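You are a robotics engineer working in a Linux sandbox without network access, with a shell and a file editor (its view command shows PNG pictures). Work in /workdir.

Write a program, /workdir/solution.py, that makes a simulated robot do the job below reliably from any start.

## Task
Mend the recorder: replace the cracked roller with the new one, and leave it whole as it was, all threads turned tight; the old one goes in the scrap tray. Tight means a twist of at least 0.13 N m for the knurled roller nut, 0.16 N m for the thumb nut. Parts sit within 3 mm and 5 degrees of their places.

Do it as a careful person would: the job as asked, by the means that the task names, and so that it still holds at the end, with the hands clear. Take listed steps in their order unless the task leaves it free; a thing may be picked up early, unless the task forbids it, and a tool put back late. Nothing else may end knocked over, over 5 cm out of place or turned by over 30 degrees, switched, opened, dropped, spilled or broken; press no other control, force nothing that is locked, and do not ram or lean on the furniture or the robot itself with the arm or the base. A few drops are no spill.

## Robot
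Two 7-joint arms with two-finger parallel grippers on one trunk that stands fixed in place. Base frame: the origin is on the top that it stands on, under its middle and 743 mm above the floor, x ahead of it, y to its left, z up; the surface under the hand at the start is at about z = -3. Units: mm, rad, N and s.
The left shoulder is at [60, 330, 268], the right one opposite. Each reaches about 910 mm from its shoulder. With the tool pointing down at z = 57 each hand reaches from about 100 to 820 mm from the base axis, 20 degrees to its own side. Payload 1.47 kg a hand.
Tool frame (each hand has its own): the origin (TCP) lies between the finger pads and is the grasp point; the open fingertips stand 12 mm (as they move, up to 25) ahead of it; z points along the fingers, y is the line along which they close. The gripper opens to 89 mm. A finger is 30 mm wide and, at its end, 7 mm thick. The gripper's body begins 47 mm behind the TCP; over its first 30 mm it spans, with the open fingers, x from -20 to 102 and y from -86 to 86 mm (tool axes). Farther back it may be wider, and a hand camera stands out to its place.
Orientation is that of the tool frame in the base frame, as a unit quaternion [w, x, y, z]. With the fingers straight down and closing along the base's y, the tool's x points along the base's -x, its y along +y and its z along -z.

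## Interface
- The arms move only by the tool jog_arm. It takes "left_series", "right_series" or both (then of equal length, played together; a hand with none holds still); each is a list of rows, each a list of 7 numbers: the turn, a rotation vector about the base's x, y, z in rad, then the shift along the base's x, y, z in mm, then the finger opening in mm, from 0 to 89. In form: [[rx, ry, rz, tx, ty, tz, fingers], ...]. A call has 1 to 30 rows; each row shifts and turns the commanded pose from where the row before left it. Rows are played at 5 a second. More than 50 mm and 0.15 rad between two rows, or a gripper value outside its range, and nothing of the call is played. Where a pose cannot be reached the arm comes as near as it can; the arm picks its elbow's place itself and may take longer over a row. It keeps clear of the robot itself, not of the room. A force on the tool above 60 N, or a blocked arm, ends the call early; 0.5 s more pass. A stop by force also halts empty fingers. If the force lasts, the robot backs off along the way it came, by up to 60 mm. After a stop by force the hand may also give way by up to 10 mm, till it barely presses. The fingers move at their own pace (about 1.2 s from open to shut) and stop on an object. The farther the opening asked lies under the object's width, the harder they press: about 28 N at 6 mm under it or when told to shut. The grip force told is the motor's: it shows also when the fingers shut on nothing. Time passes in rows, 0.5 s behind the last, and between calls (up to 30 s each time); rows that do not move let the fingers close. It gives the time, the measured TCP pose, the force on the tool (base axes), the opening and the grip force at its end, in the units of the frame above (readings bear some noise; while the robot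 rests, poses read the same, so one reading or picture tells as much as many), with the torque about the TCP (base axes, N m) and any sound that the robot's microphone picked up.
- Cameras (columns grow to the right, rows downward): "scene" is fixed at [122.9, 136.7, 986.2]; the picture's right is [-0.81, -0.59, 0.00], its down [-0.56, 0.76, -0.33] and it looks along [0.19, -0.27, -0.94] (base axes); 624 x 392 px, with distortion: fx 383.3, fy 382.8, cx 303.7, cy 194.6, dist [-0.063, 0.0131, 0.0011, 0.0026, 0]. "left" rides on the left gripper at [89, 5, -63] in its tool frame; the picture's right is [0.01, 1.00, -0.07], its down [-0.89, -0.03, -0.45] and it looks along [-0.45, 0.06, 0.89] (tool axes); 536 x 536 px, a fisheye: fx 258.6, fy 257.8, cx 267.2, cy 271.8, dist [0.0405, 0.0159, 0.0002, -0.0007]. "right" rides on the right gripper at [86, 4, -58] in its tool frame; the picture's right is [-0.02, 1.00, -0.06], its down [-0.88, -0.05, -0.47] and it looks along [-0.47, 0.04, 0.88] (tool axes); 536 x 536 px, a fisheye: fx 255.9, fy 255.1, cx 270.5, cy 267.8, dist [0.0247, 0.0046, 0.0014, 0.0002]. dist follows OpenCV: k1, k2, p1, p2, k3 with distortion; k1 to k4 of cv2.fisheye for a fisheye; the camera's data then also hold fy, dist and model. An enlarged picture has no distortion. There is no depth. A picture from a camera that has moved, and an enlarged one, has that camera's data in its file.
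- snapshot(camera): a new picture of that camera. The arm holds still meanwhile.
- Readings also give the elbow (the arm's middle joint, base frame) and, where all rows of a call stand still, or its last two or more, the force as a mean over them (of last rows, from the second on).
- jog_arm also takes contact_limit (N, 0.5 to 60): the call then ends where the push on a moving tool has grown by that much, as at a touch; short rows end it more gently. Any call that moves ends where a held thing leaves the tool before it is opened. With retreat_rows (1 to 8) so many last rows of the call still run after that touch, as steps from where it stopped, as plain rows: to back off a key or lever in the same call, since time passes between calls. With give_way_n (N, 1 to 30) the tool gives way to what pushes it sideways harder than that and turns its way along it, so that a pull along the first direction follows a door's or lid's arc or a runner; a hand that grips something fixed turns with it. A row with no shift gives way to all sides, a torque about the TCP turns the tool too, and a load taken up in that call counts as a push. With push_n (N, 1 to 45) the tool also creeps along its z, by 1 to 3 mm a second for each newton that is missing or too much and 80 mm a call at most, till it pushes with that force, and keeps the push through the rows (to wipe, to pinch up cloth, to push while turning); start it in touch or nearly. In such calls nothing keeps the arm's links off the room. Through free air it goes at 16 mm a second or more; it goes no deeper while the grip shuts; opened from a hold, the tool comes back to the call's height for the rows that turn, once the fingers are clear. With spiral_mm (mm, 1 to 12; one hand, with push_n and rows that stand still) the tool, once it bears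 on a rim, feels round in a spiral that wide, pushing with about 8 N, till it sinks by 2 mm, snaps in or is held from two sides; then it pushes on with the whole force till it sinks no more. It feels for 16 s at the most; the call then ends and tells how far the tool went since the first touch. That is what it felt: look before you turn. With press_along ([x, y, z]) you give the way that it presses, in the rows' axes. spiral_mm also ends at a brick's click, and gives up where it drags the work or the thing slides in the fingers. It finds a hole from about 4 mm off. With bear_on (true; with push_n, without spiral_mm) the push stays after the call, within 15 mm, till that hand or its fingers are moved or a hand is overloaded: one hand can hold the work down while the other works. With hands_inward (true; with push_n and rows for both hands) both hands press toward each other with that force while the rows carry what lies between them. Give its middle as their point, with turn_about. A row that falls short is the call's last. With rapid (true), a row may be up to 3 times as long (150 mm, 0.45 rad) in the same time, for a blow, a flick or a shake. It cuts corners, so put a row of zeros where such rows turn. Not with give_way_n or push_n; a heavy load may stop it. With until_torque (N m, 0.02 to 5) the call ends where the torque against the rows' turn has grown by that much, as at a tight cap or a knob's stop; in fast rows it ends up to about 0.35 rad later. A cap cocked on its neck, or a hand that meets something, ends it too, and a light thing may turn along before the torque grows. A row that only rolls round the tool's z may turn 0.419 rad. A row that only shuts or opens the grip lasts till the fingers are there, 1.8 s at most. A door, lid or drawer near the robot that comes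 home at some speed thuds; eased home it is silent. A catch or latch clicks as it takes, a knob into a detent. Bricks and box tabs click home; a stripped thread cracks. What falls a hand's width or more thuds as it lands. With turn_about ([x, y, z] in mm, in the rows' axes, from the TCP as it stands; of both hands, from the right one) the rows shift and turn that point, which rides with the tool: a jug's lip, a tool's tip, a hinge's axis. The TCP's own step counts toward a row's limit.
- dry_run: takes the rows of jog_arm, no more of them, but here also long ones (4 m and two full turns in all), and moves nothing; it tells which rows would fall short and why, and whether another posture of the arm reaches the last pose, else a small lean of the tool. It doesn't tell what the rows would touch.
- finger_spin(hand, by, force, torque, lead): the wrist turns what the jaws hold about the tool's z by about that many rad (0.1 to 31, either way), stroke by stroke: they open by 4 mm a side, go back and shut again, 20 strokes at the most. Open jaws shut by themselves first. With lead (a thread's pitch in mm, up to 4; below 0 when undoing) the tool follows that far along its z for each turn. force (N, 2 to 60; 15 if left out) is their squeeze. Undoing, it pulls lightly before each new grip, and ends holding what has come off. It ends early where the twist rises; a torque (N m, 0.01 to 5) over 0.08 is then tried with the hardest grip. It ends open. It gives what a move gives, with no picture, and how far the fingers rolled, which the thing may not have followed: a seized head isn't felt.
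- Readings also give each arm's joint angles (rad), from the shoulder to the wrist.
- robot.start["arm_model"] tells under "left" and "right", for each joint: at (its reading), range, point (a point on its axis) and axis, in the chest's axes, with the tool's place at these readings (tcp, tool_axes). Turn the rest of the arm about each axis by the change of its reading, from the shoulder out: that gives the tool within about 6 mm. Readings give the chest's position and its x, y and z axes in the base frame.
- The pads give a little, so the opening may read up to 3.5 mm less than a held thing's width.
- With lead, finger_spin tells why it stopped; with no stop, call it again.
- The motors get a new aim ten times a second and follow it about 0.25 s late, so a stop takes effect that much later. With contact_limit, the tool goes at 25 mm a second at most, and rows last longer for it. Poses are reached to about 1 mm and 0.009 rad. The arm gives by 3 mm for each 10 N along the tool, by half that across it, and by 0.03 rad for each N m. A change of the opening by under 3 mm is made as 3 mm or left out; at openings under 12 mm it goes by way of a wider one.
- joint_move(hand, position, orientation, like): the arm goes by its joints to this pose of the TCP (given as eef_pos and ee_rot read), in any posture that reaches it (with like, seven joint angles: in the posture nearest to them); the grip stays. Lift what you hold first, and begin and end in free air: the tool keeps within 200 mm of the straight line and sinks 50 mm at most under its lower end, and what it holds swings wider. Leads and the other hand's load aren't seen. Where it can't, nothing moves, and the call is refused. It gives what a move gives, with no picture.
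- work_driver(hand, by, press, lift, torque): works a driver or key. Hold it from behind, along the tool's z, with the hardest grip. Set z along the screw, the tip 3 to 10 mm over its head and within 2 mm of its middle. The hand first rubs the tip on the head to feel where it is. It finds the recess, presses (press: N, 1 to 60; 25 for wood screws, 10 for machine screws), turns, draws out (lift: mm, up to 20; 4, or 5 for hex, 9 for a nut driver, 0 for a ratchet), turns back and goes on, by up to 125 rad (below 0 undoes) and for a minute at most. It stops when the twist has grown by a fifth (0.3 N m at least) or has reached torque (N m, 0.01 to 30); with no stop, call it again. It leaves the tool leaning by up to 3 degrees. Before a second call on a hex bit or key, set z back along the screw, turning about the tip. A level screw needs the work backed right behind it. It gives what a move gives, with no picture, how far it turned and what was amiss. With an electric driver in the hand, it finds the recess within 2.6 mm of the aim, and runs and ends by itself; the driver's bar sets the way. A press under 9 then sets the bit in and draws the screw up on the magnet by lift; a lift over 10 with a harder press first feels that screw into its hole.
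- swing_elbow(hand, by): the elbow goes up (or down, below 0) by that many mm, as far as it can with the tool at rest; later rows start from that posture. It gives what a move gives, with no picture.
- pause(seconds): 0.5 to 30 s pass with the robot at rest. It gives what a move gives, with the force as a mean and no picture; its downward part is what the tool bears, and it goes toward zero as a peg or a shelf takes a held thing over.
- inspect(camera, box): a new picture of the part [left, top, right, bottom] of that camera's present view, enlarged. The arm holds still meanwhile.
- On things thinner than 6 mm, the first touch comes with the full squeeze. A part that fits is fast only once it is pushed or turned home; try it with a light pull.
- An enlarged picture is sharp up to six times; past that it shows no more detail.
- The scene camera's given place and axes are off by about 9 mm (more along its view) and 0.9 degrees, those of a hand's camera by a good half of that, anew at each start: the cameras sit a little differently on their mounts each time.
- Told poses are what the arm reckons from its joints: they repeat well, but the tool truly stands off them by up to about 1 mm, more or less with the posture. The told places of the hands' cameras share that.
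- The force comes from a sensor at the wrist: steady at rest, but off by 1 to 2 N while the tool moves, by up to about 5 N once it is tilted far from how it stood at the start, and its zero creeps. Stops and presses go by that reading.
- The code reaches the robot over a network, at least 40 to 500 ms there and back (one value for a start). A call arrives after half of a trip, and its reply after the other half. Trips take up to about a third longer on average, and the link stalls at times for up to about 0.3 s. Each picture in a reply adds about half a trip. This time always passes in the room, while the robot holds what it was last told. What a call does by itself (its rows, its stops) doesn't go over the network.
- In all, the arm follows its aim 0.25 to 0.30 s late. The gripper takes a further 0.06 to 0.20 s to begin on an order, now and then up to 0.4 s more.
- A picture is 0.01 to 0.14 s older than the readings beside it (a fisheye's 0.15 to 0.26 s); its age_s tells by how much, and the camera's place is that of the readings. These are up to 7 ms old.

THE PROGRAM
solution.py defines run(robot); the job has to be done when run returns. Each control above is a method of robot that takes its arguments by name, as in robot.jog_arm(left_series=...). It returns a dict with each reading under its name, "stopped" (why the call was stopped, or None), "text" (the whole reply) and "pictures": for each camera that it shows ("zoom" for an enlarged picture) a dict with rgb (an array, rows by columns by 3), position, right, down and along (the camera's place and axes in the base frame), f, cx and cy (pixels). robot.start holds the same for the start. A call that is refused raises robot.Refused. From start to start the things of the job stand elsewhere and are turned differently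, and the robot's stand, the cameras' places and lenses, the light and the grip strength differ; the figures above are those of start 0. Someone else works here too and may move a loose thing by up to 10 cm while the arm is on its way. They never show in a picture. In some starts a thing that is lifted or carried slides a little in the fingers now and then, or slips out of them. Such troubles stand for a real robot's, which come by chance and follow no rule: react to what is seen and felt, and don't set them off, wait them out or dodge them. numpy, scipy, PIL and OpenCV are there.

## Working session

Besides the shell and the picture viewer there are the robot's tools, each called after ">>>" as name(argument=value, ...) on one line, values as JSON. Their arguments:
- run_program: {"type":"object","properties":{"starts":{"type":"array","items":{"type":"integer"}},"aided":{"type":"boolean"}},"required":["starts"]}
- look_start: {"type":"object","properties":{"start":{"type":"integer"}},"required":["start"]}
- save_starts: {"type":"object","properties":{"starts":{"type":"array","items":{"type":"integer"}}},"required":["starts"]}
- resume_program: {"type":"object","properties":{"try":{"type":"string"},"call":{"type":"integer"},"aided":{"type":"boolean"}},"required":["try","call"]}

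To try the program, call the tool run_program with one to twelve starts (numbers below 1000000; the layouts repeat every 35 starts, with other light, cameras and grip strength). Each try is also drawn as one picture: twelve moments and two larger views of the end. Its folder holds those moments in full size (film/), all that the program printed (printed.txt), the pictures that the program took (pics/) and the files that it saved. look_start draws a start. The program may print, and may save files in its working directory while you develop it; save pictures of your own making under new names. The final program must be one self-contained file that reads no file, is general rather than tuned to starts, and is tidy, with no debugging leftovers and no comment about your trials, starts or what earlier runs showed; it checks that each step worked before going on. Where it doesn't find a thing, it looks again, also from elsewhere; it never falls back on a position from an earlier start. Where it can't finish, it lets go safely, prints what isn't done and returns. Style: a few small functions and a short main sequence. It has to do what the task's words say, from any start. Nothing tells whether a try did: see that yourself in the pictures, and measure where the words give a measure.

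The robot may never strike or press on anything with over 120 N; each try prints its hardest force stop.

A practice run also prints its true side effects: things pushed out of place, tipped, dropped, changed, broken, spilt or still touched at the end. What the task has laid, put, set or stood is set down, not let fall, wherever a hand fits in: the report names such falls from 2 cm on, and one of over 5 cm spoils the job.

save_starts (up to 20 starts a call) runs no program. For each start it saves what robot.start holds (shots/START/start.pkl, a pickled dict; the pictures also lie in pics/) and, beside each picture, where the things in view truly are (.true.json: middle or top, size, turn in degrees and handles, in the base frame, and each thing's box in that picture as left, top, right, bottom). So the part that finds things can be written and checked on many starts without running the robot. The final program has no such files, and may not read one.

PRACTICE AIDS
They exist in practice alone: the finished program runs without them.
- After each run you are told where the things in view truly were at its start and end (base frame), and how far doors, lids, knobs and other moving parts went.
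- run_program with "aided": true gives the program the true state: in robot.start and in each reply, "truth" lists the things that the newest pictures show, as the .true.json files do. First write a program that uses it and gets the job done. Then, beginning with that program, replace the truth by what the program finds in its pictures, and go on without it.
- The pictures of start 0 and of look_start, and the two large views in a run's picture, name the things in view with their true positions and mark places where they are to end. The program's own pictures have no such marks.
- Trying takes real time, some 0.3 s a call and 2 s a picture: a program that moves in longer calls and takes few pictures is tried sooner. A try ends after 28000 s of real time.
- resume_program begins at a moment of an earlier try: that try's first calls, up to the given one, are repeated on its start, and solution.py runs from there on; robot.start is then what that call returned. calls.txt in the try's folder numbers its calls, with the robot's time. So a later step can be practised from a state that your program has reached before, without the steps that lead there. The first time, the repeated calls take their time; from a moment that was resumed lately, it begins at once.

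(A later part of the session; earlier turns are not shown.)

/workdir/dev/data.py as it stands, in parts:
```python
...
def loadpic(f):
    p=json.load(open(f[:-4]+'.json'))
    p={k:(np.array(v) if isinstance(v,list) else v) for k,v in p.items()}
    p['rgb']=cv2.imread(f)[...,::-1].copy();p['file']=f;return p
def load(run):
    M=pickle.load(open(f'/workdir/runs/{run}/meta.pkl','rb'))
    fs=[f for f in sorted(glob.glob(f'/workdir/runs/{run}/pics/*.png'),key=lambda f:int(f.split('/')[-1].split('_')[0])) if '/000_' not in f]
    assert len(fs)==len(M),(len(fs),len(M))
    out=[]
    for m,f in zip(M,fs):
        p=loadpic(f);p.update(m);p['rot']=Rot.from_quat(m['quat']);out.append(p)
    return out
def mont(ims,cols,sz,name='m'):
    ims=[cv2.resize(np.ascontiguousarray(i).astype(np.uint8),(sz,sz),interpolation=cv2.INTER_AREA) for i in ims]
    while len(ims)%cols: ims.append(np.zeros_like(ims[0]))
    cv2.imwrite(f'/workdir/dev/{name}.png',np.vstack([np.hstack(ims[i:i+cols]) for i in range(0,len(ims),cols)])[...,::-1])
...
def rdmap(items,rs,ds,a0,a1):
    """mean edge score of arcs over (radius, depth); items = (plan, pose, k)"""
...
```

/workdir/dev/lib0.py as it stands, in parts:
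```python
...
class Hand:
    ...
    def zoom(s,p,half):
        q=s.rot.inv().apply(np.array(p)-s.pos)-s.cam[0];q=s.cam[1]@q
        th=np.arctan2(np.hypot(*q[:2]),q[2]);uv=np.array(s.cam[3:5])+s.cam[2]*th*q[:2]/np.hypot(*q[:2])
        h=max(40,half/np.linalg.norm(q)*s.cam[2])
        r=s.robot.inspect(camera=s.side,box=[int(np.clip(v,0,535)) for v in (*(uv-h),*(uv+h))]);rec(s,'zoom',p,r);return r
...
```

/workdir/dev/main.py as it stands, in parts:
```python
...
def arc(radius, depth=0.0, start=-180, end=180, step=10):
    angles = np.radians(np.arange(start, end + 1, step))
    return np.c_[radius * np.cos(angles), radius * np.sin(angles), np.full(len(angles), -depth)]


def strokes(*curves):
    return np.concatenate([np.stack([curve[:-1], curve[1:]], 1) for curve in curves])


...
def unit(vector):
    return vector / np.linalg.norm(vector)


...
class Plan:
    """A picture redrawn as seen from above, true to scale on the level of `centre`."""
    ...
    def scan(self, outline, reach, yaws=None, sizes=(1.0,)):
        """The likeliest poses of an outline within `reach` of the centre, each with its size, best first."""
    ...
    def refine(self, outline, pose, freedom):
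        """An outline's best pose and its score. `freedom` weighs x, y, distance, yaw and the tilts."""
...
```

```bash
cd /workdir; cat > dev/lg.sh <<'E'
#!/bin/bash
# lg.sh run from-pattern to-pattern
awk "/$2/,/$3/" /workdir/runs/$1/log.txt | sed -E 's/(take_off|put_on|pick_up|scrap|locate|look_closely|hover|travel)>//g; s/stopped in row ([0-9]+) \((left|right) hand\): (.{22}).*/STOP\1 \3/; s/, /,/g; s/ +/ /g; s/>(move|grip) / /' | cut -c1-170
E
chmod +x dev/lg.sh; dev/lg.sh 017_start8 "===== put_on new" "===== put_on head" | grep -v "rise \|look \[\|regrip>release\|regrip>grasp\|TRUE" | head -130
```

```text
===== put_on new roller call 263 t 570.0 seat [292.21 93.85 106.85 0.22 0. 0. ]
264 573.4 r find_seat [291.9,94.1,201.1] tl [-2 -3] j7 -0.929 op 88.7 F [0.2,0.3,0.1] Mz 0.0
265 574.8 r find_seat [292.4,93.9,176.1] tl [-2 1] j7 -0.965 op 88.7 F [-0.1,-0.1,-0.2] Mz 0.01
 fit 30 [291.35 95.12 119.45] d [-0.86 1.27 0. ] ang [105.3 0. 0. ] score 0.46
268 582.9 r move [423.6,-107.2,200.4] tl [0 3] j7 1.288 op 43.1 F [0.1,0.2,0.0] Mz 0.0
269 585.2 r move [425.0,-105.9,77.9] tl [0 3] j7 1.196 op 43.1 F [-0.1,0.0,-0.2] Mz -0.01
 fit 31 [ 426.77 -104.48 29.99] d [1.85 1.4 0. ] ang [-74.2 0. 0. ] score 0.17
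 fit 32 [421.17 -81.31 29.99] d [-0.58 0.46 0. ] ang [95.2 0. 0. ] score 0.56
275 600.2 r move [422.9,-81.2,202.3] tl [-2 4] j7 1.47 op 43.1 F [0.2,0.1,0.1] Mz 0.01
276 601.8 r move [420.4,-81.1,76.2] tl [0 0] j7 1.381 op 43.1 F [-0.3,0.2,-0.4] Mz 0.01
 fit 33 [421.79 -81.55 29.99] d [ 0.62 -0.24 0. ] ang [-85.2 0. 0. ] score 0.66
278 604.4 r settle [421.9,-81.3,64.8] tl [4 2] j7 1.368 op 43.1 F [0.0,0.2,-0.1] Mz 0.01
279 605.6 r settle [422.1,-82.5,61.5] tl [4 2] j7 1.363 op 43.1 F [0.0,0.2,-0.1] Mz 0.01
280 606.7 r settle [422.1,-81.1,60.2] tl [-7 -4] j7 1.372 op 43.1 F [0.1,0.0,0.0] Mz 0.0
281 608.9 r touch>feel [421.8,-81.0,38.9] tl [-8 -6] j7 1.353 op 43.1 F [0.1,0.2,0.0] Mz 0.0
282 610.8 r touch>feel [421.7,-80.9,35.5] tl [-7 -4] j7 1.349 op 43.1 F [-0.4,0.1,0.4] Mz 0.02 STOP5 the force on the tool 
283 612.0 r move [421.5,-81.8,41.7] tl [-6 6] j7 1.346 op 43.1 F [0.2,0.2,0.1] Mz 0.01
284 613.8 r grasp [422.2,-81.8,41.5] tl [4 2] j7 1.346 op 34.4 F [0.0,0.0,0.0] Mz 0.01
286 621.4 r move [292.1,96.1,200.3] tl [ 3 -2] j7 -0.922 op 34.4 F [0.0,0.1,-0.5] Mz 0.02
287 622.6 r move [292.2,95.0,171.3] tl [ 3 -2] j7 -0.972 op 34.4 F [0.1,0.0,-0.3] Mz 0.02
 fit 34 [291.48 94.88 159.94] d [-0.75 -0.09 0. ] ang [105.7 0. 0. ] score 0.57
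 fit 35 [291.94 93.18 158.67] d [-0.29 -1.79 -1.27] ang [105.7 1.3 -0.3] score 0.74
289 625.3 r settle [291.6,94.9,157.4] tl [-7 -2] j7 -0.998 op 34.4 F [-0.1,0.2,-0.3] Mz 0.01
290 626.5 r settle [291.7,94.9,154.8] tl [2 6] j7 -0.995 op 34.4 F [0.1,0.1,-0.3] Mz 0.01
291 627.6 r settle [292.4,95.9,151.8] tl [ 3 -2] j7 -1.002 op 34.4 F [-0.1,0.0,-0.2] Mz 0.01
292 629.5 r feel [292.6,95.6,147.3] tl [ 2 -4] j7 -1.007 op 34.4 F [-0.3,-0.2,0.3] Mz 0.0 STOP5 the force on the tool 
293 634.8 r put_on [291.3,94.1,118.1] tl [-2 -3] j7 -1.049 op 34.4 F [-0.2,-0.2,0.7] Mz 0.01 the right tool went since the first touch: [-1.1,-1.6,-29.2] STOP5 it sank an
294 636.4 r release [291.3,94.1,118.1] tl [-3 0] j7 -1.049 op 43.1 F [0.1,0.0,0.2] Mz 0.02
296 638.9 r move [291.8,95.6,201.4] tl [1 2] j7 -0.902 op 43.5 F [0.2,0.1,0.0] Mz 0.01
297 640.4 r move [291.0,94.3,151.9] tl [-2 -9] j7 -0.974 op 43.5 F [0.1,0.2,0.1] Mz 0.01
 fit 36 [291.05 94.15 106.85] d [-0.3 -0.98 0. ] ang [105.6 0. 0. ] score 0.55
300 646.8 r withdraw [359.8,-399.9,341.3] tl [0 3] j7 -0.822 op 43.5 F [0.2,0.4,0.0] Mz 0.01
===== put_on washer call 300 t 646.8 seat [292.41 93.25 111.74 0.22 0. 0. ]
301 652.6 l find_seat [293.8,93.2,208.9] tl [-3 5] j7 2.136 op 88.7 F [-0.9,0.0,-0.1] Mz 0.0
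302 653.8 l find_seat [292.1,93.1,172.1] tl [ 2 -7] j7 2.126 op 88.7 F [-0.9,0.1,0.0] Mz 0.0
 fit 37 [292.03 94.53 119.11] d [-0.38 1.28 0. ] ang [100.9 0. 0. ] score 0.58
305 660.2 l move [377.7,516.1,210.3] tl [-4 1] j7 1.246 op 39.1 F [-1.0,0.3,0.0] Mz 0.01
306 662.9 l move [378.4,518.8,69.2] tl [0 3] j7 1.257 op 39.1 F [-1.5,0.0,0.5] Mz 0.01
 fit 38 [377.36 518.39 17.12] d [-0.11 0.38 0. ] ang [99.4 0. 0. ] score 0.79
308 665.9 l settle [376.6,518.6,48.5] tl [0 3] j7 1.258 op 39.1 F [-0.8,0.0,0.5] Mz 0.01
309 667.1 l settle [377.9,518.6,45.8] tl [0 3] j7 1.262 op 39.1 F [-1.6,-0.2,1.0] Mz 0.0
310 668.3 l settle [377.3,518.0,42.1] tl [ 7 -8] j7 1.236 op 39.1 F [-1.4,-0.5,0.2] Mz 0.01
311 669.6 l touch>feel [377.6,517.8,40.0] tl [ 7 -8] j7 1.237 op 39.1 F [-1.1,-0.4,0.1] Mz 0.0
312 671.5 l touch>feel [377.5,517.9,36.2] tl [ 7 -8] j7 1.237 op 39.1 F [-1.2,-0.5,0.7] Mz 0.01 STOP5 the force on the tool 
313 672.8 l move [377.1,518.7,38.1] tl [0 3] j7 1.264 op 39.1 F [-1.2,-0.2,0.5] Mz 0.0
314 674.3 l grasp [377.1,518.7,38.1] tl [0 3] j7 1.262 op 29.3 F [-1.2,0.0,0.9] Mz 0.0
316 679.1 l move [291.8,94.1,210.0] tl [0 3] j7 2.149 op 29.3 F [-0.9,0.5,0.3] Mz 0.0
317 680.3 l move [292.3,94.9,167.2] tl [0 3] j7 2.136 op 29.3 F [-1.1,-0.2,-0.2] Mz 0.0
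 fit 39 [292.62 94.32 146.62] d [ 0.33 -0.64 0. ] ang [100.1 0. 0. ] score 0.53
 fit 40 [292.58 93.68 145.89] d [ 0.29 -1.28 -0.72] ang [100.1 -1.2 -0.6] score 0.56
319 683.0 l settle [292.1,95.3,152.7] tl [-2 -9] j7 2.128 op 29.3 F [-1.1,0.2,0.6] Mz 0.0
320 684.2 l settle [291.0,95.4,150.6] tl [0 3] j7 2.136 op 29.3 F [-1.0,0.0,-0.1] Mz 0.01
321 685.4 l settle [292.0,95.3,148.5] tl [1 2] j7 2.136 op 29.3 F [-1.9,-0.3,0.3] Mz 0.01
322 688.5 l feel [292.2,95.2,132.8] tl [0 3] j7 2.142 op 29.3 F [-1.2,0.1,1.4] Mz 0.0 STOP10 the force on the tool 
323 689.9 l release [292.1,95.1,132.7] tl [1 2] j7 2.142 op 38.0 F [-1.2,0.0,0.9] Mz 0.0
325 692.6 l move [292.3,94.2,210.2] tl [1 2] j7 2.142 op 38.0 F [-0.6,-0.3,0.6] Mz 0.0
326 694.0 l move [291.5,94.0,163.8] tl [0 3] j7 2.143 op 38.0 F [-0.8,0.1,0.4] Mz 0.0
 fit 41 [292.31 94.46 111.74] d [ 0.28 -0.07 0. ] ang [100.7 0. 0. ] score 0.82
===== put_on roller nut call 327 t 694.0 seat [292.41 93.25 123.77 0.22 0. 0. ]
329 697.9 l find_seat [292.5,92.6,205.2] tl [6 1] j7 2.145 op 88.7 F [-1.5,-0.3,0.8] Mz -0.01
330 699.1 l find_seat [293.0,93.2,173.2] tl [-6 2] j7 2.143 op 88.7 F [-0.9,0.0,0.5] Mz 0.0
 fit 42 [292.1 94.57 119.11] d [-0.32 1.33 0. ] ang [99.8 0. 0. ] score 0.64
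333 705.3 l move [387.1,473.6,205.1] tl [ 9 -2] j7 1.332 op 30.4 F [-1.3,-0.3,0.4] Mz 0.0
334 707.7 l move [386.7,475.1,70.4] tl [0 0] j7 1.361 op 30.4 F [-1.3,-0.1,1.0] Mz 0.01
 fit 43 [387. 474.35 23.44] d [0.06 0.15 0. ] ang [100.4 0. 0. ] score 0.79
336 710.4 l settle [386.6,474.3,56.8] tl [0 0] j7 1.368 op 30.4 F [-1.4,0.0,0.8] Mz 0.01
337 711.5 l settle [387.2,474.4,53.0] tl [0 0] j7 1.372 op 30.4 F [-0.9,0.0,0.2] Mz 0.01
338 712.8 l settle [387.1,474.1,50.6] tl [0 0] j7 1.374 op 30.4 F [-1.2,0.0,0.8] Mz 0.0
339 714.4 l touch>feel [387.0,474.4,40.1] tl [0 0] j7 1.381 op 30.4 F [-1.0,0.4,0.4] Mz 0.0
340 716.3 l touch>feel [387.8,474.4,36.5] tl [0 0] j7 1.384 op 30.4 F [-1.4,-0.1,0.7] Mz 0.01 STOP5 the force on the tool 
341 717.5 l move [386.2,473.4,40.0] tl [0 0] j7 1.381 op 30.4 F [-1.3,0.0,0.6] Mz 0.0
342 719.4 l grasp [386.3,474.5,39.8] tl [0 0] j7 1.379 op 19.9 F [-1.1,0.0,0.6] Mz 0.0
344 724.0 l move [292.7,94.5,205.5] tl [0 3] j7 2.161 op 19.9 F [-0.9,0.4,0.1] Mz 0.0
345 725.2 l move [292.0,95.1,169.5] tl [0 3] j7 2.161 op 19.9 F [-1.0,0.4,0.7] Mz 0.0
346 726.6 l move [292.1,94.8,169.2] tl [ 2 -5] j7 2.749 op 19.9 F [-0.9,-0.5,0.0] Mz 0.0
 fit 44 [291.37 96.97 153.54] d [-0.77 2.25 0. ] ang [139. 0. 0.] score 0.38
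 fit 45 [293.47 94.79 150.58] d [ 1.33 0.07 -2.96] ang [139. -0.1 -0.4] score 0.55
TROUBLE the roller nut has shifted in the fingers
348 729.4 l feel [292.0,94.9,154.3] tl [ 2 -7] j7 2.747 op 19.9 F [-1.0,0.1,0.3] Mz 0.01
350 734.5 l set_down [386.5,472.9,205.4] tl [-5 7] j7 1.358 op 19.9 F [-1.0,0.1,0.5] Mz 0.01
351 737.1 l set_down [386.2,475.0,69.6] tl [ 3 -5] j7 1.353 op 19.9 F [-1.0,-0.1,0.4] Mz 0.01
352 739.7 l set_down>touch>feel [386.2,475.4,41.8] tl [ 3 -5] j7 1.36 op 19.9 F [-0.7,0.9,1.4] Mz 0.0
353 741.1 l set_down>touch>feel [385.9,475.3,41.8] tl [ 1 -6] j7 1.36 op 19.9 F [-1.2,0.4,0.9] Mz 0.01 STOP2 the force on the tool 
354 742.5 l set_down>release [386.1,475.4,41.8] tl [ 1 -6] j7 1.36 op 30.4 F [-0.8,0.6,0.8] Mz 0.0
356 745.5 l move [386.1,475.7,205.0] tl [ 1 -6] j7 1.337 op 30.4 F [-0.9,0.1,0.5] Mz 0.0
357 747.1 l move [386.1,474.9,74.3] tl [-5 7] j7 1.368 op 30.4 F [-0.9,0.1,1.6] Mz 0.01
 fit 46 [385.83 476.9 26.14] d [-0.08 1.69 0. ] ang [99.8 0. 0. ] score 0.47
360 753.2 l find_seat [292.5,94.9,204.8] tl [-1 -2] j7 2.18 op 88.3 F [-0.8,0.0,0.7] Mz 0.01
361 755.2 l find_seat [291.9,93.8,173.0] tl [-1 -2] j7 2.185 op 88.3 F [-0.9,0.2,0.4] Mz 0.01
 fit 47 [292.05 94.78 119.11] d [-0.05 0.21 0. ] ang [100.6 0. 0. ] score 0.64
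364 761.4 l move [385.4,476.2,206.8] tl [0 0] j7 1.349 op 30.0 F [-0.8,-0.3,0.8] Mz 0.0
365 763.8 l move [386.0,477.5,72.7] tl [0 0] j7 1.356 op 30.0 F [-1.1,-0.1,0.6] Mz 0.01
 fit 48 [385.94 476.79 26.14] d [ 0.12 -0.11 0. ] ang [100.1 0. 0. ] score 0.45
367 766.5 l settle [386.2,477.4,58.8] tl [-3 0] j7 1.361 op 30.0 F [-0.7,0.0,0.9] Mz 0.01
368 767.6 l settle [384.9,476.6,55.6] tl [-3 0] j7 1.361 op 30.0 F [-1.0,-0.1,0.7] Mz 0.0
369 768.9 l settle [386.8,476.6,53.7] tl [0 0] j7 1.365 op 30.0 F [-0.9,-0.3,0.8] Mz 0.01
370 770.6 l touch>feel [386.6,476.8,43.0] tl [0 0] j7 1.367 op 30.0 F [-0.9,-0.2,0.8] Mz 0.01
371 772.8 l touch>feel [386.2,476.4,36.6] tl [0 0] j7 1.37 op 29.6 F [-1.5,0.2,1.3] Mz 0.01 STOP6 the force on the tool 
372 774.0 l move [386.9,477.5,40.0] tl [0 0] j7 1.367 op 30.0 F [-1.5,0.5,0.6] Mz 0.0
373 775.8 l grasp [386.1,477.6,39.6] tl [ 4 -1] j7 1.356 op 19.9 F [-1.2,0.1,0.4] Mz 0.0
375 780.5 l move [292.2,95.0,204.8] tl [-7 -2] j7 2.182 op 19.9 F [-0.9,0.1,0.2] Mz 0.0
376 781.7 l move [292.6,95.9,169.9] tl [5 6] j7 2.189 op 19.9 F [-0.9,0.3,0.0] Mz 0.01
377 783.1 l move [292.8,95.2,169.3] tl [ 3 -3] j7 2.758 op 19.9 F [-1.0,0.2,0.4] Mz 0.0
 fit 49 [295.14 93.59 153.64] d [ 2.29 -1.56 0. ] ang [137.9 0. 0. ] score 0.49
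 fit 50 [295.19 93.58 153.59] d [ 2.34 -1.57 -0.05] ang [137.9 -0.5 0.7] score 0.51
379 785.9 l settle [289.4,96.8,154.7] tl [-4 -1] j7 2.754 op 19.9 F [-1.1,-0.5,0.2] Mz 0.01
380 787.2 l settle [289.9,96.0,152.5] tl [ 2 -1] j7 2.756 op 19.9 F [-1.2,-0.3,0.1] Mz 0.01
381 788.5 l settle [290.0,96.3,149.2] tl [ 4 -1] j7 2.754 op 19.9 F [-0.8,-0.3,0.2] Mz 0.01
382 790.3 l touch>feel [289.9,95.7,146.6] tl [ 4 -1] j7 2.756 op 19.9 F [-0.9,-0.7,0.5] Mz -0.01 STOP4 the force on the tool 
383 791.5 l screw_down [290.0,95.7,146.6] tl [-5 -2] j7 2.752 op 19.9 F [-2.8,-1.9,2.5] Mz -0.01
384 795.5 l screw_down>stroke [289.5,93.9,145.9] tl [-4 0] j7 -2.361 op 19.9 F [-3.8,-1.8,4.9] Mz 0.0
385 797.3 l screw_down>feel [289.6,93.9,145.9] tl [-6 -2] j7 -2.368 op 19.9 F [-0.7,-0.6,0.6] Mz 0.0 STOP4 the force on the tool 
387 802.7 l screw_down>regrip [292.4,94.7,146.2] tl [ 0 -4] j7 2.429 op 30.4 F [-0.5,0.3,1.1] Mz 0.01
389 809.3 l screw_down>stroke [291.2,93.7,145.3] tl [-2 2] j7 -2.424 op 19.9 F [-5.1,-0.7,4.4] Mz 0.01
391 815.0 l screw_down>regrip [293.4,96.0,143.8] tl [-1 -2] j7 2.457 op 30.4 F [-0.7,-0.5,1.0] Mz 0.0
393 822.1 l screw_down>stroke [291.1,94.0,143.6] tl [-4 0] j7 -2.45 op 20.3 F [-9.7,-6.3,1.6] Mz 0.01
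395 827.8 l screw_down>regrip [295.1,97.6,143.9] tl [ 5 -3] j7 2.461 op 30.4 F [-0.7,0.4,0.4] Mz 0.0
397 835.5 l screw_down>stroke [291.3,94.3,143.4] tl [-12 1] j7 -2.456 op 19.9 F [-11.3,-7.2,2.6] Mz 0.01
399 841.3 l screw_down>regrip [295.6,97.8,143.1] tl [ 6 -9] j7 2.471 op 30.4 F [-1.0,0.3,0.3] Mz 0.0
401 849.0 l screw_down>stroke [292.3,94.5,142.2] tl [-8 5] j7 -2.457 op 19.9 F [-12.1,-7.8,3.1] Mz 0.0
403 854.9 l screw_down>regrip [295.7,97.9,141.7] tl [10 -6] j7 2.471 op 30.4 F [-0.4,0.2,0.3] Mz 0.01
405 861.2 l screw_down>stroke [292.0,94.7,141.1] tl [-4 2] j7 -2.464 op 20.3 F [-12.2,-7.1,3.9] Mz 0.01
407 867.2 l screw_down>regrip [296.2,97.5,141.2] tl [ 7 -4] j7 2.47 op 30.4 F [-0.5,-0.2,0.5] Mz 0.01
409 877.0 l screw_down>stroke [292.7,94.8,140.8] tl [-8 3] j7 -2.477 op 19.9 F [-9.8,-6.7,0.8] Mz 0.01
411 882.6 l screw_down>regrip [295.6,97.9,141.2] tl [ 9 -8] j7 2.473 op 30.4 F [-1.2,0.3,0.5] Mz 0.01
413 887.6 l screw_down>stroke [295.0,95.7,141.4] tl [-3 -9] j7 0.929 op 20.3 F [-1.1,0.4,1.1] Mz -0.02 STOP11 the torque grew by the
415 891.2 l tighten>regrip [292.0,94.7,140.4] tl [3 1] j7 2.686 op 30.4 F [-0.9,0.1,0.6] Mz 0.01
417 894.3 l tighten>stroke [292.8,95.5,140.3] tl [1 2] j7 2.646 op 20.3 F [2.5,2.3,0.9] Mz 0.07
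418 895.5 l tighten>stroke [292.8,95.6,140.3] tl [1 2] j7 2.599 op 20.3 F [2.7,2.1,0.5] Mz 0.07
419 896.8 l tighten>stroke [292.8,95.6,140.3] tl [ 1 -3] j7 2.552 op 20.3 F [2.1,1.5,0.8] Mz 0.09
```

```bash
cd /workdir; dev/lg.sh 017_start8 "^385 " "^400 "; dev/lg.sh 017_start8 "^419 " "^427 " | cut -c1-130;  dev/lg.sh 017_start8 "^170 " "^183 "; grep -A3 "^36[0-9] \|^38[3-9] " runs/017_start8/calls.txt | head -0
```

```text
385 797.3 l screw_down>feel [289.6,93.9,145.9] tl [-6 -2] j7 -2.368 op 19.9 F [-0.7,-0.6,0.6] Mz 0.0 STOP4 the force on the tool 
386 798.9 l screw_down>regrip>release [289.8,95.1,145.7] tl [-4 6] j7 -2.356 op 30.4 F [-0.4,-0.2,0.8] Mz 0.01
387 802.7 l screw_down>regrip [292.4,94.7,146.2] tl [ 0 -4] j7 2.429 op 30.4 F [-0.5,0.3,1.1] Mz 0.01
388 804.3 l screw_down>regrip>grasp [291.7,94.5,145.8] tl [ 0 -4] j7 2.426 op 19.9 F [-1.5,-0.4,0.6] Mz 0.01
389 809.3 l screw_down>stroke [291.2,93.7,145.3] tl [-2 2] j7 -2.424 op 19.9 F [-5.1,-0.7,4.4] Mz 0.01
390 811.1 l screw_down>regrip>release [291.2,93.7,145.3] tl [-2 2] j7 -2.428 op 30.4 F [-0.9,0.0,0.5] Mz 0.0
391 815.0 l screw_down>regrip [293.4,96.0,143.8] tl [-1 -2] j7 2.457 op 30.4 F [-0.7,-0.5,1.0] Mz 0.0
392 816.7 l screw_down>regrip>grasp [291.8,95.2,144.1] tl [-4 -2] j7 2.457 op 20.3 F [-5.3,-1.8,2.4] Mz -0.02
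393 822.1 l screw_down>stroke [291.1,94.0,143.6] tl [-4 0] j7 -2.45 op 20.3 F [-9.7,-6.3,1.6] Mz 0.01
394 824.0 l screw_down>regrip>release [291.1,94.0,143.5] tl [-2 0] j7 -2.45 op 30.4 F [-0.8,-0.5,1.0] Mz 0.0
395 827.8 l screw_down>regrip [295.1,97.6,143.9] tl [ 5 -3] j7 2.461 op 30.4 F [-0.7,0.4,0.4] Mz 0.0
396 829.6 l screw_down>regrip>grasp [291.4,95.8,144.6] tl [ 0 -4] j7 2.454 op 19.9 F [-9.3,-4.0,2.8] Mz -0.02
397 835.5 l screw_down>stroke [291.3,94.3,143.4] tl [-12 1] j7 -2.456 op 19.9 F [-11.3,-7.2,2.6] Mz 0.01
398 837.5 l screw_down>regrip>release [291.2,94.3,143.3] tl [-10 3] j7 -2.454 op 30.4 F [-1.1,0.2,0.8] Mz 0.01
399 841.3 l screw_down>regrip [295.6,97.8,143.1] tl [ 6 -9] j7 2.471 op 30.4 F [-1.0,0.3,0.3] Mz 0.0
400 843.1 l screw_down>regrip>grasp [292.1,95.4,143.0] tl [-1 -9] j7 2.466 op 20.3 F [-10.8,-4.9,3.4] Mz -0.01
419 896.8 l tighten>stroke [292.8,95.6,140.3] tl [ 1 -3] j7 2.552 op 20.3 F [2.1,1.5,0.8] Mz 0.09
420 898.0 l tighten>stroke [292.9,95.6,140.3] tl [-2 1] j7 2.51 op 20.3 F [2.3,1.7,0.5] Mz 0.1
421 899.3 l tighten>stroke [292.9,95.6,140.3] tl [-4 0] j7 2.466 op 20.3 F [2.9,2.5,0.5] Mz 0.11
422 900.5 l tighten>stroke [292.8,95.7,140.2] tl [ 3 -2] j7 2.423 op 20.3 F [3.0,1.3,0.8] Mz 0.1
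423 901.8 l tighten>stroke [292.8,95.9,140.3] tl [-2 1] j7 2.379 op 20.3 F [2.5,1.7,0.7] Mz 0.21
424 903.3 l release [291.5,95.3,140.4] tl [-2 1] j7 2.372 op 30.4 F [-0.8,-0.2,0.4] Mz 0.0
425 904.7 l rise [291.6,94.3,206.2] tl [0 0] j7 2.36 op 30.4 F [-0.8,0.2,0.1] Mz 0.0
426 905.9 l move [292.3,95.5,204.7] tl [0 3] j7 2.253 op 30.4 F [-0.8,0.2,1.0] Mz 0.01
427 907.1 l move [292.2,94.3,171.8] tl [-2 1] j7 2.26 op 30.4 F [-1.0,-0.3,1.2] Mz 0.0
170 364.7 l settle [292.2,94.0,139.6] tl [-4 -5] j7 2.313 op 30.0 F [-1.1,0.4,-0.1] Mz 0.01
171 366.0 l unscrew>regrip>release [292.3,94.0,139.6] tl [-4 -5] j7 2.313 op 30.0 F [-1.2,0.5,0.1] Mz 0.01
172 369.6 l unscrew>regrip [291.8,93.9,139.4] tl [6 1] j7 -2.519 op 30.0 F [-0.7,0.4,0.1] Mz 0.0
173 371.3 l unscrew>regrip>grasp [291.7,93.6,139.3] tl [4 2] j7 -2.515 op 20.3 F [-0.8,-0.4,0.3] Mz 0.0
174 375.1 l unscrew>stroke [292.1,94.2,140.0] tl [-2 1] j7 2.505 op 20.3 F [0.0,-0.7,-2.3] Mz 0.02
175 376.6 l unscrew>regrip>release [292.1,94.2,141.1] tl [0 0] j7 2.503 op 29.6 F [-0.7,0.7,-0.2] Mz 0.0
176 380.4 l unscrew>regrip [291.9,94.0,139.2] tl [-4 2] j7 -2.513 op 29.6 F [-0.8,0.8,0.1] Mz 0.01
177 382.3 l unscrew>regrip>grasp [291.7,93.7,139.2] tl [-4 2] j7 -2.513 op 20.3 F [-1.0,-0.3,0.1] Mz 0.0
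178 386.1 l unscrew>stroke [291.9,94.4,140.0] tl [3 1] j7 2.512 op 20.3 F [0.6,3.0,0.3] Mz 0.0
179 387.6 l unscrew>regrip>release [291.5,93.3,140.9] tl [4 2] j7 2.508 op 29.6 F [-0.3,0.5,0.0] Mz 0.0
180 391.4 l unscrew>regrip [291.6,94.0,140.4] tl [ 3 -6] j7 -2.506 op 29.6 F [-0.6,1.0,0.1] Mz 0.01
181 393.2 l unscrew>regrip>grasp [291.6,93.8,140.5] tl [ 3 -6] j7 -2.503 op 19.9 F [-0.8,0.9,-0.1] Mz -0.01
182 397.0 l unscrew>stroke [291.9,94.3,141.3] tl [4 2] j7 2.499 op 19.9 F [-0.2,-0.4,-1.7] Mz 0.0
183 398.4 l unscrew>regrip>release [292.1,94.1,142.5] tl [4 0] j7 2.499 op 30.4 F [-0.6,0.3,-0.1] Mz 0.0
```

```bash
cd /workdir; cat >> dev/data.py <<'E'
def fits(run):
    M=pickle.load(open(f'/workdir/runs/{run}/meta.pkl','rb'))
    fs=sorted(glob.glob(f'/workdir/runs/{run}/pics/*_zoom.png'),key=lambda f:int(f.split('/')[-1].split('_')[0]))
    calls=[int(l.split()[0]) for l in open(f'/workdir/runs/{run}/log.txt') if 'look [' in l and l[0].isdigit()]
    F=dict(zip(calls,fs))
    for m in M: m['file']=F.get(m['call']);m['jpg']=f"/workdir/runs/{run}/fit_{m['pic']:03d}.jpg";m['run']=run
    return M
def replan(m,centre=None,half=None):
    import main
    return main.Plan(loadpic(m['file']),m['eye'],m['axes'],m['centre'] if centre is None else centre,half or m['half'])
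def showfits(ms,cols=6,sz=250): mont([cv2.putText(cv2.imread(m['jpg']),m['run'][9:],(4,470),0,.9,(0,255,255),2)[...,::-1] for m in ms],cols,sz)
E
python3 - <<'E'
import sys;sys.path.insert(0,'dev')
from data import *
A=fits('017_start8');B=fits('017_start3')
ms=[m for m in B if 'find_seat' in m['where']][:3]+[m for m in A if 'find_seat' in m['where']]+[m for m in A if 'check_hold' in m['where'] and m['freedom'][2]]+[m for m in A if m['part']=='head cover' and 'look_cl' in m['where']][:2]
print(len(ms),len(glob.glob('runs/017_start8/pics/*zoom.png')),len({m['call'] for m in A}));showfits(ms[:25],5,300)
E
dev/lg.sh 017_start8 "===== put_on head" "===== put_on left" | grep "fit\|TROU\|feel\|put_on \|grasp\|TRUE head"
```

```text
23 72 67
===== put_on head cover call 428 t 907.1 seat [285.45 125.11 135.25 0.22 0. 0. ]
 fit 52 [302.85 51.2 144.02] d [0.62 2.82 0. ] ang [100.4 0. 0. ] score 0.45
 fit 53 [269.8 202.55 144.02] d [1.13 0.72 0. ] ang [100. 0. 0.] score 0.46
 fit 54 [311.63 438.16 40.5 ] d [0.02 0.41 0. ] ang [12.7 0. 0. ] score 0.57
440 926.2 l touch>feel [312.4,438.5,33.5] tl [-3 5] j7 1.454 op 72.0 F [-0.7,0.3,1.0] Mz 0.0
441 928.2 l touch>feel [312.2,438.7,30.0] tl [-1 6] j7 1.45 op 72.0 F [-0.8,-0.4,1.1] Mz 0.0 STOP5 the force on the tool 
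443 931.8 l grasp [311.1,437.6,44.6] tl [ 3 -5] j7 1.435 op 58.3 F [-1.1,0.4,0.6] Mz 0.0
 TRUE head cover [286.0,127.0,171.0] yaw -77.0 tilt 1 [155.0,187.0]
 fit 55 [283.27 125.56 195.3 ] d [-2.93 -0.76 0. ] ang [12.6 0. 0. ] score 0.32
 fit 56 [282.77 125.39 195.99] d [-3.42 -0.92 0.7 ] ang [12.6 0.4 0.4] score 0.34
TROUBLE the head cover has shifted in the fingers
447 938.9 l feel [286.8,126.6,184.3] tl [-3 3] j7 2.182 op 58.0 F [-1.2,0.3,0.2] Mz 0.01
451 947.3 l set_down>touch>feel [312.2,438.8,53.4] tl [-2 -9] j7 1.408 op 58.0 F [-0.9,0.4,0.6] Mz 0.01 STOP10 the force on the tool 
 TRUE head cover [312.0,438.0,26.0] yaw -78.0 tilt 0 [11.0,40.0]
 fit 57 [313.56 438.88 50.6 ] d [1.37 0.1 0. ] ang [11.3 0. 0. ] score 0.30
 fit 58 [311.93 439.06 38.94] d [-0.26 1.24 0. ] ang [11.5 0. 0. ] score 0.59
 fit 59 [312.39 439.35 38.94] d [0.46 0.28 0. ] ang [11.8 0. 0. ] score 0.45
 fit 60 [303.06 51.17 144.02] d [ 0.22 -0.03 0. ] ang [99.9 0. 0. ] score 0.46
 fit 61 [269.75 202.4 144.02] d [-0.05 -0.16 0. ] ang [100.5 0. 0. ] score 0.45
 fit 62 [312.21 439.32 38.94] d [-0.18 -0.03 0. ] ang [12.4 0. 0. ] score 0.47
475 994.5 l touch>feel [312.3,439.2,30.5] tl [ 6 -2] j7 1.408 op 72.0 F [-0.6,0.3,0.8] Mz 0.0
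476 996.1 l touch>feel [313.2,439.5,30.2] tl [ 7 -1] j7 1.408 op 72.0 F [-0.5,-0.2,1.7] Mz 0.01 STOP3 the force on the tool 
478 999.7 l grasp [311.2,439.2,44.5] tl [-2 1] j7 1.426 op 58.3 F [-0.6,0.2,0.4] Mz 0.0
 TRUE head cover [288.0,127.0,180.0] yaw -77.0 tilt 0 [165.0,195.0]
 fit 63 [288.24 127.69 195.2 ] d [ 0.34 -0.69 0. ] ang [12.7 0. 0. ] score 0.56
 fit 64 [288.18 127.78 194.44] d [ 0.28 -0.61 -0.76] ang [12.7 -0.4 0. ] score 0.61
485 1015.2 l feel [286.2,127.1,139.8] tl [ 6 -5] j7 2.185 op 58.3 F [-1.0,0.4,2.2] Mz 0.01 STOP22 the force on the tool 
486 1032.8 l put_on [285.9,128.1,138.8] tl [ 1 -11] j7 2.161 op 58.3 F [-5.4,-2.0,6.0] Mz 0.24 the left tool went since the first touch: [-0.3,1.1,-0.6]
 TRUE head cover [286.0,127.0,121.0] yaw -78.0 tilt 0 [106.0,135.0]
 fit 65 [286.26 127.55 135.25] d [-0.15 0.77 0. ] ang [11.4 0. 0. ] score 0.59
===== put_on left thumb nut call 491 t 1039.6 seat [268.67 201.84 149.44 0.22 0. 0. ]
```

View /workdir/dev/m.png

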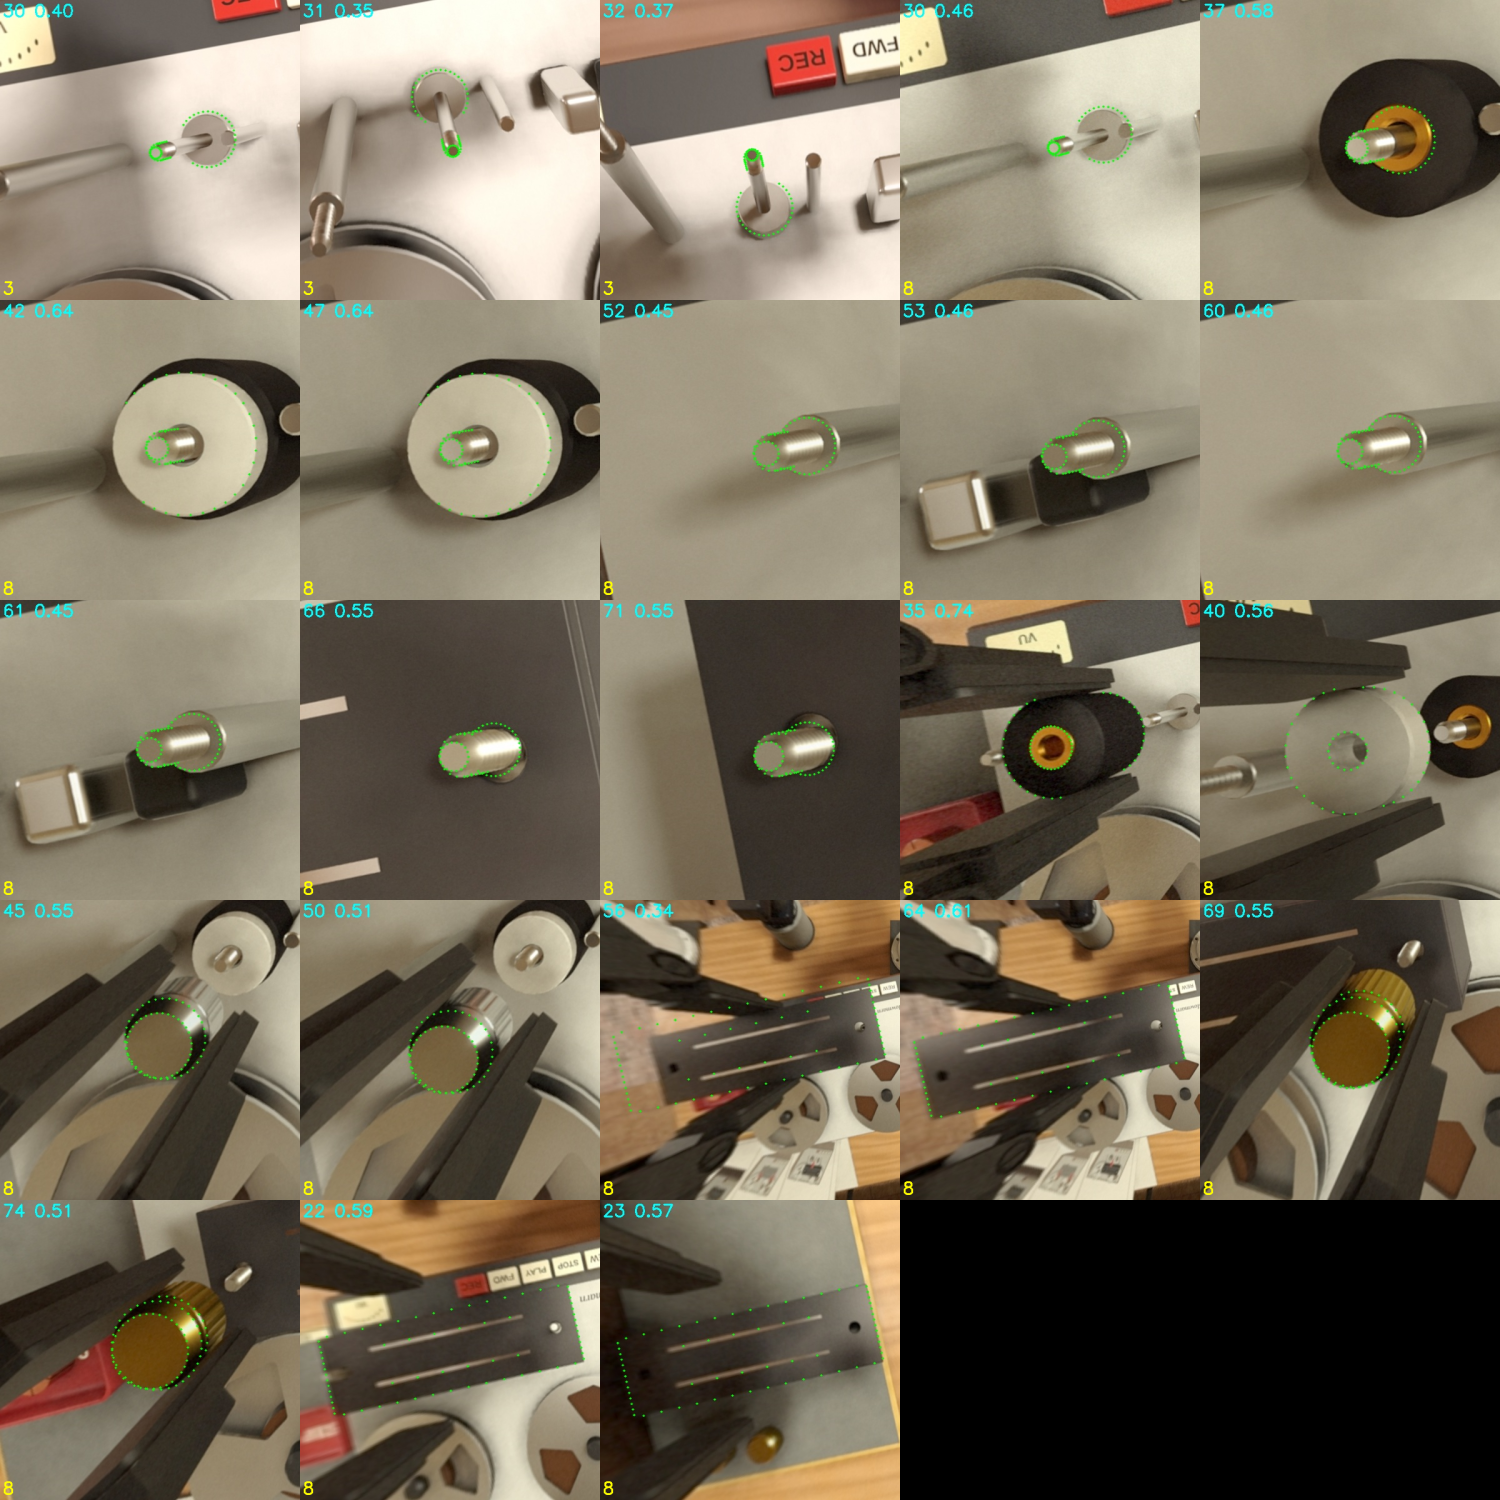

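```bash
cd /workdir; python3 - <<'E'
import sys;sys.path.insert(0,'dev')
from data import *;from main import *
np.set_printoptions(precision=2,suppress=True,linewidth=200)
A=fits('017_start8');B=fits('017_start3')
side=np.linspace([0,3,-1.5],[0,3,-6.5],7);ST=strokes(arc(2,step=20),arc(3,1.3,60,300,20),side,side*[1,-1,1])
G={};rays=[]
for m in [m for m in B if 'find_seat' in m['where']][:6]+[m for m in A if 'find_seat' in m['where']]:
    k=1.019 if m['run'][-1]=='3' else 1.072
    pl=replan(m,m['pose'][:3],20);pose,_=pl.scan(ST*k,7)[0];pose,q=pl.refine(ST*k,pose,[1,1,0,0,0,0]);print(m['run'],m['part'],m['pic'],'%.2f'%q,pose[:3]-m['pose'][:3],pose[:2])
    G.setdefault(m['part'].split()[-2 if 'thumb' in m['part'] else 0],[]).append((replan(m,pose[:3],45 if 'new' in m['part'] else 24),pose,k))
    if m['run'][-1]=='3':rays.append((pl.eye,unit(pose[:3]-pl.eye)))
print(least_squares(lambda x:np.concatenate([np.cross(x-e,r) for e,r in rays]),np.r_[300.,100,100]).x,[m for m in B if 'find_seat' in m['where']][0]['centre'])
al=sum(G.values(),[])
print('tip',rdmap(al,np.arange(1.2,3.6,.05),np.arange(-1,3,.1),-180,180),rdmap(al,np.arange(2.5,3.6,.05),np.arange(0,3,.1),80,280))
for n,rs,ds in(('new',(10,14),(26,33)),('washer',(5,8),(10,14)),('roller',(12,15),(5,9)),('head',(3.5,6.5),(8,14))):
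    print(n,rdmap(G[n],np.arange(*rs,.05),np.arange(*ds,.1),-140,140))
E
grep -h "fit \(66\|70\|71\|75\) " runs/017_start8/log.txt; dev/lg.sh 017_start8 "===== put_on left" "===== put_on right" | grep "fit\|TROU\|feel\|stroke" | cut -c1-120
```

```text
017_start3 new roller 30 0.61 [ 0.05 -0.05  0.  ] [300.8 111.8]
017_start3 new roller 31 0.59 [0.01 0.03 0.  ] [300.14 111.  ]
017_start3 new roller 32 0.63 [-0.01 -0.01  0.  ] [301.44 110.54]
017_start3 new roller 33 0.57 [-0.   -0.07  0.  ] [300.64 110.45]
017_start3 new roller 34 0.60 [-0.02  0.07  0.  ] [299.43 110.79]
017_start3 new roller 35 0.67 [ 0.04 -0.04  0.  ] [300.56 110.81]
017_start8 new roller 30 0.66 [ 0.04 -0.04  0.  ] [291.39  95.08]
017_start8 washer 37 0.71 [0.01 0.05 0.  ] [292.04  94.58]
017_start8 roller nut 42 0.62 [-0.08 -0.02  0.  ] [292.02  94.56]
017_start8 roller nut 47 0.66 [-0.08 -0.    0.  ] [291.97  94.78]
017_start8 head cover 52 0.56 [ 0.07 -0.16  0.  ] [302.91  51.04]
017_start8 head cover 53 0.62 [ 0.   -0.03  0.  ] [269.81 202.53]
017_start8 head cover 60 0.62 [ 0.04 -0.03  0.  ] [303.1   51.15]
017_start8 head cover 61 0.60 [ 0.01 -0.04  0.  ] [269.76 202.36]
017_start8 left thumb nut 66 0.78 [ 0.01 -0.06  0.  ] [269.65 202.34]
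017_start8 right thumb nut 71 0.78 [ 0.01 -0.03  0.  ] [303.13  51.11]
[300.59 110.79 107.91] [299.83 109.95 108.49]
tip [(0.61, 1.95, -0.0), (0.38, 3.05, 1.5)] [(0.67, 3.05, 1.5)]
new [(0.58, 10.95, 28.7), (0.4, 12.05, 31.4)]
washer [(0.58, 7.05, 11.0), (0.56, 6.6, 11.8), (0.38, 5.75, 13.4), (0.33, 7.7, 10.0)]
roller [(0.64, 13.65, 7.4), (0.43, 14.95, 8.9), (0.41, 14.45, 8.9), (0.4, 13.4, 6.2)]
head [(0.73, 5.6, 11.6), (0.5, 5.3, 11.0), (0.33, 3.55, 13.9), (0.3, 6.45, 9.2)]
   fit 66 [269.64 202.4  144.02] d [0.97 0.56 0.  ] ang [99.4  0.   0. ] score 0.55
   fit 70 [269.67 202.47 149.44] d [0.03 0.07 0.  ] ang [100.3   0.    0. ] score 0.79
   fit 71 [303.12  51.14 144.02] d [0.9  2.76 0.  ] ang [100.3   0.    0. ] score 0.55
   fit 75 [303.08  50.89 149.44] d [-0.04 -0.25  0.  ] ang [100.2   0.    0. ] score 0.83
 fit 66 [269.64 202.4 144.02] d [0.97 0.56 0. ] ang [99.4 0. 0. ] score 0.55
 fit 67 [397.18 432.89 24.61] d [0.19 0.38 0. ] ang [100.5 0. 0. ] score 0.73
503 1058.5 l touch>feel [397.3,433.2,39.1] tl [-4 -5] j7 1.485 op 34.4 F [-0.9,0.7,1.2] Mz 0.01
504 1060.3 l touch>feel [397.4,433.3,36.5] tl [-3 -3] j7 1.487 op 34.4 F [-1.5,0.0,2.2] Mz 0.01 STOP4 the force on the t
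 fit 68 [270.19 202.31 180.41] d [-0.08 0.1 0. ] ang [149.2 0. 0. ] score 0.54
 fit 69 [269.49 202.75 181.2 ] d [-0.79 0.54 0.79] ang [149.2 0.1 0.4] score 0.55
515 1077.5 l touch>feel [269.6,202.5,169.5] tl [8 0] j7 2.712 op 23.9 F [-0.7,0.2,1.6] Mz 0.0 STOP6 the force on the too
517 1082.4 l screw_down>stroke [270.0,202.6,168.5] tl [ 0 -2] j7 -2.0 op 24.3 F [-4.4,3.3,7.9] Mz 0.01
518 1084.5 l screw_down>feel [270.0,202.6,168.5] tl [ 2 -2] j7 -1.995 op 24.3 F [-1.2,0.6,1.2] Mz -0.01 STOP5 the force 
522 1095.8 l screw_down>stroke [269.5,202.4,167.8] tl [0 2] j7 -2.089 op 24.9 F [-3.2,1.7,4.5] Mz -0.01
526 1106.4 l screw_down>stroke [269.9,202.3,167.6] tl [ 4 -2] j7 -2.091 op 24.3 F [-1.7,0.9,1.2] Mz 0.02
530 1117.6 l screw_down>stroke [269.8,202.8,166.8] tl [ 2 -2] j7 -2.084 op 24.3 F [-2.7,1.5,4.3] Mz 0.02
534 1128.7 l screw_down>stroke [269.9,202.5,167.0] tl [0 2] j7 -2.091 op 24.9 F [-2.9,1.7,4.2] Mz 0.01
538 1140.0 l screw_down>stroke [269.7,202.4,165.1] tl [6 0] j7 -2.098 op 24.3 F [-2.2,1.8,3.2] Mz 0.02
542 1153.3 l screw_down>stroke [270.0,202.7,165.7] tl [5 4] j7 -1.593 op 24.9 F [-2.4,-0.3,2.0] Mz -0.04 STOP24 the torq
546 1161.3 l tighten>stroke [269.7,202.5,164.4] tl [ 1 -3] j7 2.119 op 24.3 F [-1.5,1.0,2.1] Mz 0.08
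547 1162.5 l tighten>stroke [269.7,202.4,164.3] tl [0 3] j7 2.084 op 24.3 F [-1.3,0.1,1.6] Mz 0.15
548 1163.7 l tighten>stroke [269.7,202.3,164.3] tl [-1 6] j7 2.049 op 24.3 F [-0.7,-0.2,1.0] Mz 0.18
549 1164.9 l tighten>stroke [269.7,202.5,164.3] tl [-2 -3] j7 2.0 op 24.3 F [-1.4,0.3,1.7] Mz 0.25
 fit 70 [269.67 202.47 149.44] d [0.03 0.07 0. ] ang [100.3 0. 0. ] score 0.79
```

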